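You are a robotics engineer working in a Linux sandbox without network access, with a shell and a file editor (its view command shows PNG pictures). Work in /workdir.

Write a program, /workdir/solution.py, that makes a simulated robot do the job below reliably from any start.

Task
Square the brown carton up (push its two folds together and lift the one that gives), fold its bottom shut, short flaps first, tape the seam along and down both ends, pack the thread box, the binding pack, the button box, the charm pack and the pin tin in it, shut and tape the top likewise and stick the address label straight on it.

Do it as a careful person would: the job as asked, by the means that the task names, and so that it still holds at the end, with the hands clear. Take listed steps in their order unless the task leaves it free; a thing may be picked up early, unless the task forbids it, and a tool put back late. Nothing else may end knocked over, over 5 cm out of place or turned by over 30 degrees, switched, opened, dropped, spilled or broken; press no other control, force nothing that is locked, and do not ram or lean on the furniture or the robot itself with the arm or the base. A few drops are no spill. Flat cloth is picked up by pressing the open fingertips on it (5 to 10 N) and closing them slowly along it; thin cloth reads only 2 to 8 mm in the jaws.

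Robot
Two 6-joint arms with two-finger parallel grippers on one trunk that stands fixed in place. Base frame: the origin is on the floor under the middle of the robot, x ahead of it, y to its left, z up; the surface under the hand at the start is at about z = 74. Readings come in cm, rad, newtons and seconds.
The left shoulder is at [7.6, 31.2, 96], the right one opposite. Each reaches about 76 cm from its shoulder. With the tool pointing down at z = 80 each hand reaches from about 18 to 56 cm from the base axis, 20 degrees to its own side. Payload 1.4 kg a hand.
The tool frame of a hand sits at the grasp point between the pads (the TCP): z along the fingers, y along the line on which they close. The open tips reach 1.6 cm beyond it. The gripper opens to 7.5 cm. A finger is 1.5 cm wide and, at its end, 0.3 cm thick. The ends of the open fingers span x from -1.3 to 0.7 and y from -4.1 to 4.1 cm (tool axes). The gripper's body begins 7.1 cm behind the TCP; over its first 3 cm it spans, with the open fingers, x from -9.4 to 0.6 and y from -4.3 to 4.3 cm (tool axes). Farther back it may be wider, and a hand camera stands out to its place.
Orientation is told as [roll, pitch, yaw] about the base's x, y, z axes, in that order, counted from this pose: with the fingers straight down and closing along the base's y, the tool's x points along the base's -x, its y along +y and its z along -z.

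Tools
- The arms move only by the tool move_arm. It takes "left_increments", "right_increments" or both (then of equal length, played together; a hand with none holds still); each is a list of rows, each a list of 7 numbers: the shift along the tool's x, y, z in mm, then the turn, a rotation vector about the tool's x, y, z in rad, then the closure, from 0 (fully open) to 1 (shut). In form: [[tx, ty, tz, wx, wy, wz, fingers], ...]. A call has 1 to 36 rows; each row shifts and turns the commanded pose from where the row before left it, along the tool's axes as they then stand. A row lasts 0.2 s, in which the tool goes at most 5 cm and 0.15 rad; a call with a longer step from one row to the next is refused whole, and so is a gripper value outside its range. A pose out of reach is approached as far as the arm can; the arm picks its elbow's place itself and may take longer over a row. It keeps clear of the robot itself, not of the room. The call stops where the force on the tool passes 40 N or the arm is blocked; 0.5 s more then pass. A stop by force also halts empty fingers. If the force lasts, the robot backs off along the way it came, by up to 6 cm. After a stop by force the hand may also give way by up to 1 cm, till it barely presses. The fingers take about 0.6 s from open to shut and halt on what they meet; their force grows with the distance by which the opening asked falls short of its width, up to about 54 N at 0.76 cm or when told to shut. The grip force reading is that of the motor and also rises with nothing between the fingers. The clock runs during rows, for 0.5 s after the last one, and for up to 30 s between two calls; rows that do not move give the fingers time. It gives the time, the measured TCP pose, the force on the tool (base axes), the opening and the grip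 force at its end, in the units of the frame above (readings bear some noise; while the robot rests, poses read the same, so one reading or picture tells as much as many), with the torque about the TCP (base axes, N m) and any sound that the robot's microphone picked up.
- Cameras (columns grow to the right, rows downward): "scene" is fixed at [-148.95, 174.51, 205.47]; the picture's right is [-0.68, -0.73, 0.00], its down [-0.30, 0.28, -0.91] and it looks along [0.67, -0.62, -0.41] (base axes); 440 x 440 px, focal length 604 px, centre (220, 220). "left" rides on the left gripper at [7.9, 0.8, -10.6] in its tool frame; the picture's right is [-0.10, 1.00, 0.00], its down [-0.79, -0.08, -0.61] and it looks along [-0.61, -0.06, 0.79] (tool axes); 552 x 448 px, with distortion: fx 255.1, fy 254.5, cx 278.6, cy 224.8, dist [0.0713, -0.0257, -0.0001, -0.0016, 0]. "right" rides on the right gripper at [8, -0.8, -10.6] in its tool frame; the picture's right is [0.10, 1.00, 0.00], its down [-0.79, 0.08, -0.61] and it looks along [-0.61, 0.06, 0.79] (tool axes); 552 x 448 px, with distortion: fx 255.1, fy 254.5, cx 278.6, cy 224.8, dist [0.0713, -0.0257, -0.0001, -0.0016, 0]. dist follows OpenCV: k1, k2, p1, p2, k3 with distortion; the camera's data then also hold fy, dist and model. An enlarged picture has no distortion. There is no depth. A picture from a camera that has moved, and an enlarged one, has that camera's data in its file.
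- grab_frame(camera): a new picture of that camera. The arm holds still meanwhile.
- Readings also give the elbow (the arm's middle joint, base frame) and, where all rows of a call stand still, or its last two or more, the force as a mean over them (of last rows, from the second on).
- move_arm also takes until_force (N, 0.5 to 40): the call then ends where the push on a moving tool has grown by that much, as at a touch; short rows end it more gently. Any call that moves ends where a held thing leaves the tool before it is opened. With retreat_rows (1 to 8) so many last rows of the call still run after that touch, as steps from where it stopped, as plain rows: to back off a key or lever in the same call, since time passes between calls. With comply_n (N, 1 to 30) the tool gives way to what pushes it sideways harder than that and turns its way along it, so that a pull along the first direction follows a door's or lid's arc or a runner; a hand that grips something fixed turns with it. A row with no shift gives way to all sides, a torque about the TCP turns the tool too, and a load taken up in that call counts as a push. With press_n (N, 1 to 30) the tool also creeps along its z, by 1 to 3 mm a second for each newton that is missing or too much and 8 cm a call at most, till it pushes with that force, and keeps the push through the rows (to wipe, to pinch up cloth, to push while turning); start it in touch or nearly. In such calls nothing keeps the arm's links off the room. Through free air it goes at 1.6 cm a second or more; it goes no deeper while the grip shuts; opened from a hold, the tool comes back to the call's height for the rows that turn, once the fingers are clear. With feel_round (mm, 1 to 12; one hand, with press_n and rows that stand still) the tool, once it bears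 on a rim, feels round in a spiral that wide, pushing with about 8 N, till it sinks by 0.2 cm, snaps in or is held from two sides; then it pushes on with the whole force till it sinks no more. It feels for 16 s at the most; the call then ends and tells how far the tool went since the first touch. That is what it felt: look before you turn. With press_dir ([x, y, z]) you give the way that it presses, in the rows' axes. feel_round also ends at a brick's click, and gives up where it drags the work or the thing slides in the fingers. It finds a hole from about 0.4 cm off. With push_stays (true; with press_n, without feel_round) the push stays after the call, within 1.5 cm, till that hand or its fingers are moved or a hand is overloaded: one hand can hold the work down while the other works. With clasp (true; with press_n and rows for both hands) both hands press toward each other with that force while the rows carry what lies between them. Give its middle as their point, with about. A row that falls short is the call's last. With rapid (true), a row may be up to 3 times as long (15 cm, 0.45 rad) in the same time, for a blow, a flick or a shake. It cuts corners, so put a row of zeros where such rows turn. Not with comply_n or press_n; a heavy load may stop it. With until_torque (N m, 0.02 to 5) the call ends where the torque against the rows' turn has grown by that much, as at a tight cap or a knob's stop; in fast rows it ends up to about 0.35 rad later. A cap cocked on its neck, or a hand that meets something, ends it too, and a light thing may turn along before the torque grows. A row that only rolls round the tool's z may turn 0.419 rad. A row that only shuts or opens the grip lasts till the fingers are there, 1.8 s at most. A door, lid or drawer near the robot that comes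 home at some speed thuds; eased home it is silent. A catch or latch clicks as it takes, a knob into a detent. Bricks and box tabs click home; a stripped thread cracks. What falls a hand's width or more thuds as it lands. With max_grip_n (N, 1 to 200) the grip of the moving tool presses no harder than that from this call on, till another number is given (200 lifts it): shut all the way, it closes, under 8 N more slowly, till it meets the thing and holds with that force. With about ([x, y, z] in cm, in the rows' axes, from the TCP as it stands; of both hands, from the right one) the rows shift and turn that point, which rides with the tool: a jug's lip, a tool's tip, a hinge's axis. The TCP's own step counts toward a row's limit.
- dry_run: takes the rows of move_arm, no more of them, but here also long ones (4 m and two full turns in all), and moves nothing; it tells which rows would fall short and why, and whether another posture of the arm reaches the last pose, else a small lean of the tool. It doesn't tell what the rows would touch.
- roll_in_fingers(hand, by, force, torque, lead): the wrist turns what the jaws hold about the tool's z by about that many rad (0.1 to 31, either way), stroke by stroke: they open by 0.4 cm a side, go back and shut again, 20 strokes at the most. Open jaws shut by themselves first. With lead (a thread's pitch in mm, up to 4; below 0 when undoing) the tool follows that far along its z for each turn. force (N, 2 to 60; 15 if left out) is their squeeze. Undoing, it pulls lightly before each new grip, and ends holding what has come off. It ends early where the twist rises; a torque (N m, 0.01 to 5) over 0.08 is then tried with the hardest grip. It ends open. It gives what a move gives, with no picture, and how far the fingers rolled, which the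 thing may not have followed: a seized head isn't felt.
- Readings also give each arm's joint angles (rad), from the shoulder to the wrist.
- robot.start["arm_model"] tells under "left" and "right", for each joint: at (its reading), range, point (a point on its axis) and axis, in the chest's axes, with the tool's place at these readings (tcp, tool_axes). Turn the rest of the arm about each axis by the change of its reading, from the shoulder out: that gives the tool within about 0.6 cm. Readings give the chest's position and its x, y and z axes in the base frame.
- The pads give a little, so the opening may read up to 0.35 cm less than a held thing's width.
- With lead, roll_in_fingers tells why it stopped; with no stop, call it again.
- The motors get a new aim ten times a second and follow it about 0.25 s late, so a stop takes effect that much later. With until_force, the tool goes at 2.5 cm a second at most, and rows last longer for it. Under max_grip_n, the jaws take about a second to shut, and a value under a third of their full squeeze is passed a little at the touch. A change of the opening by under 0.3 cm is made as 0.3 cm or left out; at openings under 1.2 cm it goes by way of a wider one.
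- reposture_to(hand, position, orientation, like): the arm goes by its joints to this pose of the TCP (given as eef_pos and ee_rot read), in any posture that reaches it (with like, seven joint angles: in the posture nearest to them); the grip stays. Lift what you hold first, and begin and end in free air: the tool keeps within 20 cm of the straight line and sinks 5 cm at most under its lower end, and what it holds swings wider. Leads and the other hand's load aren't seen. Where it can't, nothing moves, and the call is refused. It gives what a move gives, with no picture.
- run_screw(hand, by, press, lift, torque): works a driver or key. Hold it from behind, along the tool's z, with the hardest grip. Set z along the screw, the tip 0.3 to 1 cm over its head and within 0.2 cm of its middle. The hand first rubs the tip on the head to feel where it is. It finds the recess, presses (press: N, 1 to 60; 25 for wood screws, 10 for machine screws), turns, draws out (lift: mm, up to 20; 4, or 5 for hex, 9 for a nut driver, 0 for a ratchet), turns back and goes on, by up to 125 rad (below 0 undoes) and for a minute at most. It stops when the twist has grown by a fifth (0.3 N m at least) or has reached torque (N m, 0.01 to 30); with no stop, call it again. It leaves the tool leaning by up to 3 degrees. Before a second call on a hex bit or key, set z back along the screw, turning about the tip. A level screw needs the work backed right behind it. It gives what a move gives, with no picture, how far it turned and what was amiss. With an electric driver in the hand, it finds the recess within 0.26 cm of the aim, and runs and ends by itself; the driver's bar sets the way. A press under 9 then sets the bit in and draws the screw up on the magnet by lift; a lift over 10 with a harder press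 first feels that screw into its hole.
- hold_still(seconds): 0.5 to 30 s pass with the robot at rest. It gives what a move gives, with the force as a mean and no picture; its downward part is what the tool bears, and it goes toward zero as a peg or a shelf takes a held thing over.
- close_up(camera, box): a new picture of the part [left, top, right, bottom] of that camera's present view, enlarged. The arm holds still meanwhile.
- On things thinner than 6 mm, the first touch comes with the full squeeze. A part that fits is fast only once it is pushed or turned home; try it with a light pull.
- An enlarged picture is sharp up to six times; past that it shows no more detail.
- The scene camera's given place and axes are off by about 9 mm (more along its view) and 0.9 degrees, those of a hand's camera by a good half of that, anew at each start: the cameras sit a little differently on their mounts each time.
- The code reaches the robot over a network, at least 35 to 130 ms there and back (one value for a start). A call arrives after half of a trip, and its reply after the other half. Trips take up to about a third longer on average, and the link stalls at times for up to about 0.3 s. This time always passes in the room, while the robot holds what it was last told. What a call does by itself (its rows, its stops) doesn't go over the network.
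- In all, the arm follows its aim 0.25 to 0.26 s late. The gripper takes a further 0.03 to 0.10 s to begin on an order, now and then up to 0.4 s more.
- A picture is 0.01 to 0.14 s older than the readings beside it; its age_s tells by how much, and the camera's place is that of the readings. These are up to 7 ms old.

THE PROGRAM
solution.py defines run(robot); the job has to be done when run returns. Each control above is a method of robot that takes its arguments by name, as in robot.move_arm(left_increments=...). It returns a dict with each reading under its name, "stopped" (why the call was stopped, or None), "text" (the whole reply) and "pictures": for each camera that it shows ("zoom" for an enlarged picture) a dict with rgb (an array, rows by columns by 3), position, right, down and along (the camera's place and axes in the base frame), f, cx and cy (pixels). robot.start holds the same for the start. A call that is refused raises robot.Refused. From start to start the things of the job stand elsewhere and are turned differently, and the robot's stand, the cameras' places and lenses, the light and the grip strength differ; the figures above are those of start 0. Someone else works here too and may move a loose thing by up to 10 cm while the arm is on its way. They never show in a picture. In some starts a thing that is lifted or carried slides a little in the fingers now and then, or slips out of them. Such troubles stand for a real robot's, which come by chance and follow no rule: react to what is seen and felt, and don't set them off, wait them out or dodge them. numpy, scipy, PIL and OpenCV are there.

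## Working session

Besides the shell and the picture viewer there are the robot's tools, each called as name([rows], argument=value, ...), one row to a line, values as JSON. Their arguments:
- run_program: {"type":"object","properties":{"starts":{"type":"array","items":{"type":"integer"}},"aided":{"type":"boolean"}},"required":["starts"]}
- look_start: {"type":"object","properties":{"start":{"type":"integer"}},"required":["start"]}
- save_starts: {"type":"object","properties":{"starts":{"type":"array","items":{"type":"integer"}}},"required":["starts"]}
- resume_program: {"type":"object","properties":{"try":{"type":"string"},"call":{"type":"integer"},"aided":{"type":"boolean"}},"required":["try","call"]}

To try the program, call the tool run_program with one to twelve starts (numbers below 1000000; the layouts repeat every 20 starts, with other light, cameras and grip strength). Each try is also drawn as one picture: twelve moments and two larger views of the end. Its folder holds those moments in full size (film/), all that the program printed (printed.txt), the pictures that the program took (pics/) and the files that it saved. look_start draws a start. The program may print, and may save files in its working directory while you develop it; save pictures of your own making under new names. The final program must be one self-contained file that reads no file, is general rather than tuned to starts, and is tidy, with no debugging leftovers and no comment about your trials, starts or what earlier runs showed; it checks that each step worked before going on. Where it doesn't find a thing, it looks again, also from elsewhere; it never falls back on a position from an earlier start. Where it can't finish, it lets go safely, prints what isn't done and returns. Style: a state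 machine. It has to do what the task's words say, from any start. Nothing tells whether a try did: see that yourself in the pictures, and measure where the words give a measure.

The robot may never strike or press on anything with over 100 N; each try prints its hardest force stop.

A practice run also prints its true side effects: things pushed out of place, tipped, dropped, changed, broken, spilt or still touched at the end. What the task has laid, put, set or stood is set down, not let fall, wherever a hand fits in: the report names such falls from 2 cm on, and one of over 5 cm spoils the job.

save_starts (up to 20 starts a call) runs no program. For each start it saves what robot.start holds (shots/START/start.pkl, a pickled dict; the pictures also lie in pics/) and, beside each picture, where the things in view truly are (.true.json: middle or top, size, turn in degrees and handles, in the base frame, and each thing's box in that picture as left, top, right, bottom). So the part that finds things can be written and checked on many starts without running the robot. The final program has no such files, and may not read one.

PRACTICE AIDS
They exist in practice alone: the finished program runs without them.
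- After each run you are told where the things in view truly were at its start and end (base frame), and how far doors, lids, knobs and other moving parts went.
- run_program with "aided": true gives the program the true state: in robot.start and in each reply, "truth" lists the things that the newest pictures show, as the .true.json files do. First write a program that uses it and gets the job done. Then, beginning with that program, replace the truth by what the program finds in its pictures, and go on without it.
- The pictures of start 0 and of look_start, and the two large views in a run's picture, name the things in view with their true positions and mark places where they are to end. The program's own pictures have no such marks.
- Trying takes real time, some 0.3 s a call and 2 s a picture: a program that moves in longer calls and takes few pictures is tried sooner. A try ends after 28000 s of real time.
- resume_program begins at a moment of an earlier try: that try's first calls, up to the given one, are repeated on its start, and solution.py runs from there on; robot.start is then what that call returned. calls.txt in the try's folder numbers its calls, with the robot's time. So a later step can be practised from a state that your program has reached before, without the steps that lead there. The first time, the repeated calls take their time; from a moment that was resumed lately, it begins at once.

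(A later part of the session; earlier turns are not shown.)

```bash
cd /workdir; cat src/10_base.py src/20_arm.py
```

```text
"""Squares up a flat carton, tapes its bottom, packs it, tapes its top and labels it.

Lengths are in cm, forces in N, angles in degrees where a name says so and else in rad.
Poses are 4 x 4 matrices in the base frame.
"""
from functools import lru_cache

import cv2
import numpy as np
from scipy import ndimage
from scipy.optimize import least_squares
from scipy.spatial.distance import cdist
from scipy.spatial.transform import Rotation

TABLE = 74.0                       # height of the mat
SQUARE = 2.54                      # side of a square of the mat's grid
X, Y, Z = np.eye(3)
DOWN = np.diag([-1.0, 1.0, -1.0])  # tool axes with the fingers straight down
JAW = 7.5                          # widest opening
TIP = 1.6                          # how far the fingertips reach beyond the TCP
FINGERTIP = np.array([-0.3, 0.0, TIP])


class Trouble(Exception):
    """A step did not come out as it should."""


# ---------------------------------------------------------------- geometry

def unit(v):
    v = np.asarray(v, float)
    return v / np.linalg.norm(v, axis=-1, keepdims=True)


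def turn(vector):
    """Rotation matrix of a rotation vector."""
    return cv2.Rodrigues(np.asarray(vector, float))[0]


def turn_vector(matrix):
    return Rotation.from_matrix(matrix).as_rotvec()


def about(axis, degrees):
    return turn(np.asarray(axis, float) * np.radians(degrees))


def pose(position=(0, 0, 0), axes=np.eye(3)):
    matrix = np.eye(4)
    matrix[:3, :3] = axes
    matrix[:3, 3] = position
    return matrix


def inverse(matrix):
    return pose(-matrix[:3, :3].T @ matrix[:3, 3], matrix[:3, :3].T)


def apply(matrix, points):
    return np.asarray(points, float) @ matrix[:3, :3].T + matrix[:3, 3]


def shifted(matrix, offset):
    return pose(matrix[:3, 3] + offset, matrix[:3, :3])


def mix(a, b, share):
    return np.asarray(a, float) * (1 - share) + np.asarray(b, float) * share


def between(a, b, share, point=(0, 0, 0)):
    """The pose that lies a share of the way from a to b, if one of its points goes straight."""
    rotation = a[:3, :3] @ turn(share * turn_vector(a[:3, :3].T @ b[:3, :3]))
    return tool_at(mix(apply(a, point), apply(b, point), share), rotation, point)


def gap(a, b):
    """Distance and angle between two poses."""
    return (np.linalg.norm(a[:3, 3] - b[:3, 3]),
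            np.linalg.norm(turn_vector(a[:3, :3].T @ b[:3, :3])))


def flat_pose(x, y, z, yaw):
    return pose((x, y, z), about(Z, yaw))


def heading(matrix):
    """Direction of a pose's x axis in degrees."""
    return np.degrees(np.arctan2(matrix[1, 0], matrix[0, 0]))


def wrap(value, period=360.0):
    return (value + period / 2) % period - period / 2


def hand_axes(yaw=0.0, pitch=0.0, roll=0.0):
    """Fingers down, leant to the left by roll and forward by pitch, then turned by yaw."""
    return about(Z, yaw) @ about(Y, -pitch) @ about(X, roll) @ DOWN


def tool_at(point, axes, tool_point=(0, 0, 0)):
    """The tool pose that brings a point of the tool to a point of the room."""
    return pose(np.asarray(point, float) - axes @ np.asarray(tool_point, float), axes)


def nearest_rotation(matrix):
    u, _, vt = np.linalg.svd(matrix)
    return u @ vt


# ---------------------------------------------------------------- one arm

JOINTS = [0, 1, 3, 4, 5, 6]                                 # the readings that are real joints
STIFFNESS = np.array([80.0, 80.0, 80.0, 10.0, 10.0, 10.0])  # of the motors, N m / rad
FLEX = np.radians([0.0, 0.05, 0.1, 0.35, 0.5, 0.0])         # bending that no reading shows, per N m
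LINK_MASS = np.array([0.3, 1.3, 0.9, 0.4, 0.4, 0.65])
UPPER_ARM, FOREARM, FOREARM_KINK, WRIST = 26.4, 25.22, 0.2402, 7.39
LEAST_BEND = 0.25                                           # keeps the elbow short of straight
WRIST_TO_TCP = np.array([4.4, 0.0, 16.66])


class Arm:
    """Kinematics of one arm, with the errors of its joint readings and of its camera's mount."""

    def __init__(self, name, start):
        model = start["arm_model"][name]
        chest = np.array(start["chest position"], float)
        self.name = name
        self.side = 1 if name == "left" else -1
        self.home_angles = np.array(model["at"])[JOINTS]
        self.limits = np.array(model["range"])[JOINTS]
        self.limits[2, 0] = FOREARM_KINK + LEAST_BEND
        self.points = np.array(model["point"])[JOINTS] + chest
        self.axes = unit(np.array(model["axis"])[JOINTS])
        self.home = pose(np.array(model["tcp"]) + chest, nearest_rotation(np.array(model["tool_axes"]).T))
        self.base = np.array([*self.points[0, :2], self.points[1, 2]])
        self.offsets = np.zeros(6)
        self.mount = np.zeros(6)
        self.load = None               # weight (N) and centre (tool frame) of what the hand carries
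        self.cargo = np.zeros((0, 4))  # spheres that cover it
        self.flex = FLEX
        self.push, self.point = np.zeros(3), FINGERTIP
        self.take(start)
        self.command = self.read
        self.goal = self.now()
        self.closure = float(np.clip(1 - self.opening / JAW, 0, 1))

    def take(self, reply):
        name = self.name
        self.angles = np.array(reply[name + "_joint angles"])[JOINTS]
        axes = Rotation.from_euler("xyz", reply[name + "_ee_rot"]).as_matrix() @ DOWN
        self.read = pose(reply[name + "_eef_pos"], axes)
        self.opening = reply[name + "_opening"]
        self.force = np.array(reply.get(name + "_mean force", reply[name + "_wrist_force"]))

    def chain(self, angles):
        """Tool pose, and a point and the direction of each joint's axis."""
        moved = np.eye(4)
        points, axes = [], []
        for point, axis, change in zip(self.points, self.axes, angles - self.home_angles):
            points.append(apply(moved, point))
            axes.append(moved[:3, :3] @ axis)
            rotation = turn(axis * change)
            moved = moved @ pose(point - rotation @ point, rotation)
        return moved @ self.home, np.array(points), np.array(axes)

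    def solve(self, tool):
        """Joint angles for a tool pose, and their least distance from a limit (below 0: out of reach)."""
        wrist = apply(tool, -WRIST_TO_TCP) - self.base
        azimuth = np.arctan2(wrist[1], wrist[0])
        axes = turn(-azimuth * Z) @ tool[:3, :3]
        lean = np.arcsin(np.clip(axes[1, 2], -1, 1))
        dip = wrap(np.arctan2(axes[0, 2], axes[2, 2]) - 2.4, 2 * np.pi) + 2.4
        out = np.hypot(wrist[0], wrist[1]) - 2.0 - WRIST * np.sin(dip)
        up = wrist[2] - WRIST * np.cos(dip)
        cosine = (out ** 2 + up ** 2 - UPPER_ARM ** 2 - FOREARM ** 2) / (2 * UPPER_ARM * FOREARM)
        bend = np.arccos(np.clip(cosine, -1, np.cos(LEAST_BEND)))
        shoulder = np.arctan2(out, up) - np.arctan2(FOREARM * np.sin(bend), UPPER_ARM + FOREARM * np.cos(bend))
        elbow = bend + FOREARM_KINK
        rest = (turn((dip - np.pi) * Y) @ turn(lean * X) @ DOWN).T @ axes
        angles = np.array([-self.side * azimuth, shoulder, elbow, dip - shoulder - elbow,
                           np.pi / 2 + self.side * lean, -self.side * np.arctan2(rest[1, 0], rest[0, 0])])
        angles[2] -= max(cosine - np.cos(LEAST_BEND), 0) / np.sin(LEAST_BEND)
        read = angles - self.offsets
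        return angles, min(np.min(read - self.limits[:, 0]), np.min(self.limits[:, 1] - read))

    def within(self, angles, margin):
        """The nearest true joint angles whose readings keep a margin from their limits."""
        return np.clip(angles - self.offsets, *(self.limits + (margin, -margin)).T) + self.offsets

    @staticmethod
    def torques(points, axes, at, force):
        return np.einsum("ij,ij->i", axes, np.cross(at - points, force)) / 100

    def load_torques(self, tool, points, axes):
        if self.load is None:
            return np.zeros(6)
        weight, centre = self.load
        return self.torques(points, axes, apply(tool, centre), -weight * Z)

    def sag(self, tool, points, axes):
        """How far each joint bends under the arm's own weight and its load."""
        centres = [points[0], points[1:3].mean(0), points[2:4].mean(0), points[4], points[5],
                   apply(tool, (-4, 0, -8))]
        total = self.load_torques(tool, points, axes)
        for link, (mass, centre) in enumerate(zip(LINK_MASS, centres)):
            total[:link + 1] += self.torques(points, axes, centre, -9.81 * mass * Z)[:link + 1]
        return self.flex * total

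    def changed(self, tool, angles, change):
        """The tool pose after a small change of the joint angles."""
        return self.chain(angles + change)[0] @ inverse(self.chain(angles)[0]) @ tool

    def now(self):
        """Where the tool truly is."""
        tool, points, axes = self.chain(self.angles)
        pushing = self.torques(points, axes, apply(tool, self.point), self.push)
        bent = self.sag(tool, points, axes) - self.flex * pushing / 2
        return self.changed(self.read, self.angles, self.offsets + bent)

    def effort(self, shift):
        """The further push that would shift the working point so."""
        tool, points, axes = self.chain(self.angles)
        levers = np.cross(axes, apply(tool, self.point) - points)
        give = levers.T @ (levers * (1 / STIFFNESS + self.flex)[:, None]) / 100
        return np.linalg.solve(give, shift)

    def miss(self):
        return apply(self.goal, self.point) - apply(self.now(), self.point)

    def eased(self, tool, point, margin=0.06):
        """A pose turned about one of its points as little as keeps the joints a margin from their limits."""
        at = apply(tool, point)
        for _ in range(8):
            angles = self.solve(tool)[0]
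            excess = self.within(angles, margin) - angles
            bound = np.abs(excess) > 2e-3
            if not bound.any():
                break
            tried = [self.solve(tool_at(at, turn(0.005 * axis) @ tool[:3, :3], point))[0] for axis in (X, Y, Z)]
            step = np.linalg.lstsq((tried - angles).T[bound] / 0.005, excess[bound], rcond=0.02)[0]
            tool = tool_at(at, turn(step / max(1, np.linalg.norm(step) / 0.1)) @ tool[:3, :3], point)
        return tool

    def aim(self, tool, force, point):
        """The command under which the tool rests at a pose while one of its points pushes with a force."""
        tool = self.eased(tool, point)
        angles, room = self.solve(tool)
        if room < 0:
            raise Trouble("the %s hand cannot reach %s" % (self.name, tool[:3, 3].round(1)))
        reached, points, axes = self.chain(angles)
        pushing = self.torques(points, axes, apply(reached, point), force)
        change = (pushing - self.load_torques(reached, points, axes)) / STIFFNESS
        change += self.flex * pushing - self.sag(reached, points, axes)
        return self.changed(tool, angles, self.within(angles + change, 0.015) - self.offsets - angles)
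```

```bash
cd /workdir; cat src/25_space.py src/40_rig.py src/60_steps.py src/62_gun.py
```

```text
# ---------------------------------------------------------------- room to move

def beads(start, end, radius, count):
    """A row of spheres (x, y, z, radius)."""
    return np.c_[np.linspace(start, end, count), np.full(count, radius)]


def carried(matrix, spheres):
    return np.c_[apply(matrix, spheres[:, :3]), spheres[:, 3]]


def block(frame, size, centre=(0, 0, 0)):
    """A box: its pose and half its size."""
    return frame @ pose(centre), np.asarray(size, float) / 2


@lru_cache(maxsize=None)
def hand_spheres(side, opening):
    rows = [beads((-4.4, 0, -12), (-4.4, 0, -17), 3.1, 3), beads((-1, 0, -13), (6, 0.6 * side, -11), 0.6, 3),
            [(8.9, 0.8 * side, -11.6, 2.1)]]
    rows += [beads((-7.8, y, -8.0), (-1.0, y, -8.0), 1.6, 3) for y in (-2.7, 0, 2.7)]
    rows += [beads((x, y, -6.8), (x, y, -8.6), 0.4, 2) for x in (-9, 0.2) for y in (-3.9, 3.9)]
    for up, front, thickness in ((0.3, -1.2, 0.3), (1.6, -2, 0.55), (3.4, -3.5, 1), (5.2, -5.4, 1.6), (7, -9.4, 2.5)):
        for sign in (-1, 1):
            y = sign * (opening / 2 + thickness - 0.3)
            rows.append(beads((0.3, y, TIP - up), (front + 0.3, y, TIP - up), 0.3, 2 + int(-front / 2.5)))
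    return np.vstack(rows)


def body(arm, tool, opening):
    """Spheres that cover an arm and what it carries, or None where it cannot take the pose."""
    angles, room = arm.solve(tool)
    if room < 0.02:
        return None
    outward = turn(-arm.side * angles[0] * Z) @ X
    upper, fore, ahead = (outward * np.sin(dip) + Z * np.cos(dip) for dip in np.cumsum(angles[1:4]))
    across = np.cross(Z, outward)
    back = np.cross(ahead, across)
    elbow = arm.base + 2 * outward + UPPER_ARM * upper
    knuckle = apply(tool, -WRIST_TO_TCP)
    wrist = knuckle - WRIST * ahead
    hand = np.vstack([hand_spheres(arm.side, round(opening, 1)), arm.cargo])
    return np.vstack([carried(tool, hand), beads(knuckle + 4 * back, knuckle + 6.5 * back, 3.2, 2),
                      beads(wrist, wrist + 4 * back + 3 * ahead, 3.4, 2), beads(wrist - 23 * fore, wrist, 3.8, 7),
                      beads(elbow - 1.5 * across, elbow + 1.5 * across, 4.4, 2),
                      beads(elbow, (elbow + arm.base) / 2, 4.0, 4)])


def distance_to_blocks(spheres, blocks):
    frames, halves = np.array([b[0] for b in blocks]), np.array([b[1] for b in blocks])
    beyond = np.abs((spheres[None, :, :3] - frames[:, None, :3, 3]) @ frames[:, :3, :3]) - halves[:, None]
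    outside = np.linalg.norm(np.maximum(beyond, 0), axis=2) + np.minimum(beyond.max(2), 0)
    return (outside - spheres[:, 3]).min()


def distance_between(a, b):
    return (cdist(a[:, :3], b[:, :3]) - a[:, 3:] - b[:, 3]).min()


FURNITURE = [block(np.eye(4), (80, 200, 20), (63, 0, TABLE - 10)),              # table
             block(np.eye(4), (34, 80, 20), (0, 0, 76)),                        # stand that bears the arms
             block(np.eye(4), (10, 10, 80), (0, 0, 130)),                       # mast
             block(pose((66, 0, TABLE), about(Y, 20)), (20, 44, 34), (10, 0, 17))]  # instruction board

# ---------------------------------------------------------------- moving

class Way:
    """A waypoint: tool pose, opening of the jaws (None: as it is), and the push of the tool's working point."""

    def __init__(self, tool, opening=None, push=(0, 0, 0), point=FINGERTIP):
        self.tool, self.opening, self.push, self.point = tool, opening, np.asarray(push, float), point


def rest_pose(arm):
    return pose((30, 48 * arm.side, 98), hand_axes(0, 10, 0))


class Rig:
    """Both arms and the cameras, in true coordinates."""

    def __init__(self, robot):
        self.robot = robot
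        self.left, self.right = self.arms = Arm("left", robot.start), Arm("right", robot.start)
        self.calibration = Calibration(self.arms)
        self.things = {}               # the blocks that cover each thing on the table
        self.random = np.random.default_rng(0)

    def take(self, reply):
        for arm in self.arms:
            arm.take(reply)
        return reply

    def rows(self, arm, ways, counts):
        """The rows that lead an arm through its waypoints, and the state after each."""
        rows, states = [], []
        command, goal, push, closure = arm.command, arm.goal, arm.push, arm.closure
        for way, count in zip(ways, counts):
            target = closure if way.opening is None else float(np.clip(1 - way.opening / JAW, 0, 1))
            for share in np.arange(1, count + 1) / count:
                tool, pushing = between(goal, way.tool, share, way.point), mix(push, way.push, share)
                aimed = arm.aim(tool, pushing, way.point)
                distance, angle = gap(command, aimed)
                if distance > 4.9 or angle > 0.148:
                    aimed = between(command, aimed, min(4.9 / (distance + 1e-9), 0.148 / (angle + 1e-9)))
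                step = inverse(command) @ aimed
                fingers = closure + share * (target - closure)
                rows.append([float(v) for v in (*step[:3, 3] * 10, *turn_vector(step[:3, :3]), fingers)])
                command = aimed
                states.append((command, tool, pushing, fingers))
            goal, push, closure = way.tool, way.push, target
        return rows, states

    def move(self, paths, speed=15.0, spin=35.0, rest=0, **options):
        """Leads the arms through their waypoints together, at so many cm and degrees a second."""
        paths = {arm: [w if isinstance(w, Way) else Way(w) for w in (p if isinstance(p, list) else [p])]
                 for arm, p in paths.items()}
        length = max(len(ways) for ways in paths.values())
        counts = np.ones(length, int)
        for arm, ways in paths.items():
            ways += [ways[-1]] * (length - len(ways) + rest)
            goal, aimed = arm.goal, arm.command
            for index, way in enumerate(ways[:length]):
                following = arm.aim(way.tool, way.push, way.point)
                distance, angle = np.maximum(gap(goal, way.tool), gap(aimed, following))
                needed = max(distance / speed, np.degrees(angle) / spin) / 0.2
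                counts[index] = max(counts[index], int(np.ceil(needed - 0.05)))
                goal, aimed = way.tool, following
        counts = [*counts, *[1] * rest]
        plans = {arm: self.rows(arm, ways, counts) for arm, ways in paths.items()}
        total = sum(counts)
        for first in range(0, total, 36):
            last = min(first + 36, total)
            rows = {arm.name + "_increments": plan[0][first:last] for arm, plan in plans.items()}
            reply = self.take(self.robot.move_arm(**rows, **options))
            for arm, plan in plans.items():
                arm.command, arm.goal, arm.push, arm.closure = plan[1][last - 1]
                arm.point = paths[arm][-1].point
            if reply["stopped"] or "out of reach" in reply["text"]:
                for arm in plans:
                    arm.command, arm.goal, arm.push = arm.read, arm.now(), np.zeros(3)
                raise Trouble("an arm was stopped: " + (reply["stopped"] or "out of reach"))
        return reply

    def insist(self, steps, most=6.0, within=0.4, tries=2, **options):
        """Leads the arms through steps and pushes harder, by so many newtons at most, where they fall behind."""
        extra = {arm: np.zeros(3) for arm in self.arms}
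        for step in steps:
            for _ in range(tries):
                self.move({arm: Way(way.tool, way.opening, way.push + extra[arm], way.point)
                           for arm, way in step.items()}, **options)
                for arm in step:
                    more = extra[arm] + 0.8 * arm.effort(arm.miss())
                    extra[arm] = more / max(1, np.linalg.norm(more) / most)
                if max(np.linalg.norm(arm.miss()) for arm in step) < within:
                    break

    def other(self, arm):
        return self.right if arm is self.left else self.left

    def clearance(self, arm, tool, opening, skip=()):
        """How far an arm at a pose stays from everything, the other arm included."""
        spheres = body(arm, tool, opening)
        if spheres is None:
            return -10.0
        blocks = FURNITURE + [b for name, blocks in self.things.items() if name not in skip for b in blocks]
        least = distance_to_blocks(spheres, blocks)
        other = self.other(arm)
        others = body(other, other.eased(other.goal, other.point), JAW * (1 - other.closure))
        return least if others is None else min(least, distance_between(spheres, others) - 1.0)

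    def route(self, arm, goal, opening, margin=2.0):
        """Tool poses that lead an arm round everything to a goal, or None."""
        if self.clearance(arm, goal, opening) < -1.0:
            return None
        ends = [arm.goal, goal]
        start, end = (arm.within(arm.solve(tool)[0], 0.03) for tool in ends)
        rooms = [self.clearance(arm, tool, opening) for tool in ends]

        def leg(a, b):
            count = 1 + int(max(np.abs(b - a) * (20, 20, 18, 11, 9, 7)))
            tools = [arm.chain(a + (b - a) * share)[0] for share in np.arange(1, count + 1) / count]
            for index in self.random.permutation(count):
                tool = tools[index]
                near = [max(room, -1.0) - 0.4 + 0.15 * gap(tool, at)[0] for room, at in zip(rooms, ends)]
                if self.clearance(arm, tool, opening) < min(margin, *near):
                    return None
            return tools

        def lifted(tool, spread):
            offset = self.random.normal(size=3) * spread + Z * self.random.uniform(0, 3 * spread)
            angles, room = arm.solve(shifted(tool, offset - tool[:3, 2] * self.random.uniform(0, 2 * spread)))
            return arm.within(angles, 0.1)

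        direct = leg(start, end)
        if direct is not None:
            return direct[:-1] + [goal]
        trees = [[(start, [])], [(end, [])]]
        for attempt in range(240):
            tree, facing = trees[attempt % 2], trees[1 - attempt % 2]
            origin, way = tree[self.random.integers(len(tree)) if attempt % 4 > 1 else 0]
            via = lifted(arm.chain(origin)[0], 2.0 + attempt / 40)
            if attempt > 20 and attempt % 3 == 0:
                via = via + self.random.uniform(0, 0.6) * (arm.home_angles * (0, 1, 1, 1, 1, 0) - via)
            out = leg(origin, via)
            if out is None:
                continue
            tree.append((via, way + out))
            for meeting, rest in sorted(facing, key=lambda node: np.abs(node[0] - via).max())[:3]:
                across = leg(via, meeting)
                if across is not None:
                    tools = way + out + across[:-1] + rest[::-1]
                    return (tools if attempt % 2 == 0 else tools[::-1]) + [goal]
        return None

    def travel(self, arm, way, speed):
        """Takes one arm through free air to a waypoint, if there is a way."""
        opening = JAW * (1 - arm.closure)
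        arm.goal = arm.eased(arm.goal, arm.point)
        tools = self.route(arm, arm.eased(way.tool, way.point),
                           arm.opening if len(arm.cargo) else max(opening, way.opening or 0.0))
        if tools is not None:
            self.move({arm: [Way(tool) for tool in tools[:-1]] + [way]}, speed=speed, spin=42)
        return tools is not None

    def go(self, goals, speed=25.0):
        """Takes the arms to their waypoints one after the other; one that is in the way steps aside."""
        waiting = {arm: way if isinstance(way, Way) else Way(way) for arm, way in goals.items()}
        aside = list(waiting)[1:]
        while waiting:
            done = next((arm for arm, way in waiting.items() if self.travel(arm, way, speed)), None)
            if done is not None:
                del waiting[done]
            elif not aside or not self.travel(aside[0], Way(rest_pose(aside.pop())), speed):
                raise Trouble("no free way for the %s hand" % next(iter(waiting)).name)

    def grip(self, openings, **options):
        """Sets the jaws and gives them time."""
        ways = {arm: Way(arm.goal, opening, arm.push, arm.point) for arm, opening in openings.items()}
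        return self.move(ways, rest=3, **options)

    def look(self, arm):
        view = View(self.robot.grab_frame(camera=arm.name)["pictures"][arm.name])
        self.calibration.place(arm, view)
        return view



# ---------------------------------------------------------------- the carton

LENGTH, WIDTH, HEIGHT = 23.7, 16.7, 10.1   # outside of the walls
CARD, FLAP = 0.35, 8.0
SHORT_HINGE, LONG_HINGE = 4.7, 5.1         # above the middle of the walls
LID = LONG_HINGE + CARD                    # outer face of the shut flaps, with a little to spare
STATION = (44.0, -8.8, 145.0)              # where and how turned the carton is worked on


def lean_axes(frame, along=0.0, across=0.0, yaw=0.0):
    """Fingers down, with the wrist leant toward the frame's x by along and toward its y by across."""
    return frame[:3, :3] @ about(X, -across) @ about(Y, along) @ about(Z, yaw) @ DOWN


def flap_block(frame, outward, up, degrees, length):
    """A flap on the wall that faces outward, bent inward by so many degrees."""
    short = abs(outward[0]) > 0.5
    hinge = outward * ((LENGTH if short else WIDTH) - CARD) / 2 + up * (SHORT_HINGE if short else LONG_HINGE)
    along = up * np.cos(np.radians(degrees)) - outward * np.sin(np.radians(degrees))
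    edge = np.cross(outward, up)
    return block(frame @ pose(hinge, np.array([along, edge, np.cross(along, edge)]).T),
                 (FLAP, length, CARD), (FLAP / 2, 0, 0))


def carton_blocks(frame, short=0.0, long=0.0, under=0.0):
    """Walls and flaps of the squared carton; the frame's z points out of the end that is worked on."""
    blocks = []
    for sign in (-1, 1):
        blocks += [block(frame, (CARD, WIDTH, HEIGHT), sign * X * (LENGTH - CARD) / 2),
                   block(frame, (LENGTH, CARD, HEIGHT), sign * Y * (WIDTH - CARD) / 2)]
        for up, short_bend, long_bend in ((Z, short, long), (-Z, under, under)):
            blocks += [flap_block(frame, sign * X, up, short_bend, WIDTH - 1),
                       flap_block(frame, sign * Y, up, long_bend, LENGTH - 1)]
    return blocks


def level(frame):
    """The level frame at the same place with the same heading."""
    return flat_pose(*frame[:3, 3], heading(frame))


def touch(frame, point, axes, force=(0, 0, 0), opening=None):
    """A waypoint with the fingertips at a point of a frame, pushing with a force in its axes."""
    return Way(tool_at(apply(frame, point), axes, FINGERTIP), opening, frame[:3, :3] @ force)


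def together(steps):
    return {arm: [step[arm] for step in steps] for arm in steps[0]}


# ---------------------------------------------------------------- the tape gun

# Its frame lies in its middle, with x toward the roller and z up while it lies on its side.
ROLLER, ROLLER_RADIUS = np.array([14.15, -5.05, 0.0]), 1.2
GUN_WEIGHT, GUN_BALANCE = 4.3, np.array([2.5, 0.5, 0.0])
GUN_SIZE = (30.7, 12.5, 5.8)
FOREHAND = pose((-5.6, -1.75, -0.2), hand_axes(0, 25, 0))     # the grip that reaches it where it lies
BACKHAND = pose((-5.0, -1.75, -0.7), hand_axes(180, -6, 0))   # the grip that can tape
GUN_SPHERES = np.vstack(
    [beads((-14.3, -1.75, z), (-3, -1.75, z), 1.2, 6) for z in (-0.7, 0.7)]
    + [[(3.6 + 4.4 * np.cos(a), 0.9 + 4.4 * np.sin(a), z, 1.0) for a in np.arange(0, 6.28, 0.63)] for z in (-1.9, 1.9)]
    + [beads((-4, -2.7, -2.6), (11, -4.6, -2.6), 0.3, 6), beads(ROLLER - 1.7 * Z, ROLLER + 1.7 * Z, ROLLER_RADIUS, 3)])


def gun_blocks(frame):
    return [block(frame, (13, 2.2, 3.8), (-8.9, -1.75, 0)), block(frame, (10.7, 10.7, 5.8), (3.6, 0.9, 0)),
            block(frame, (7, 5, 5.8), (12, -3.8, 0))]


def gun_over(carton, along, height, tilt):
    """The gun's pose with its roller in the plane of the seam and its handle raised by tilt degrees."""
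    axes = about(Y, -tilt) @ np.array([-X, Z, Y]).T
    return carton @ tool_at((along, 0, height), axes, ROLLER)
```

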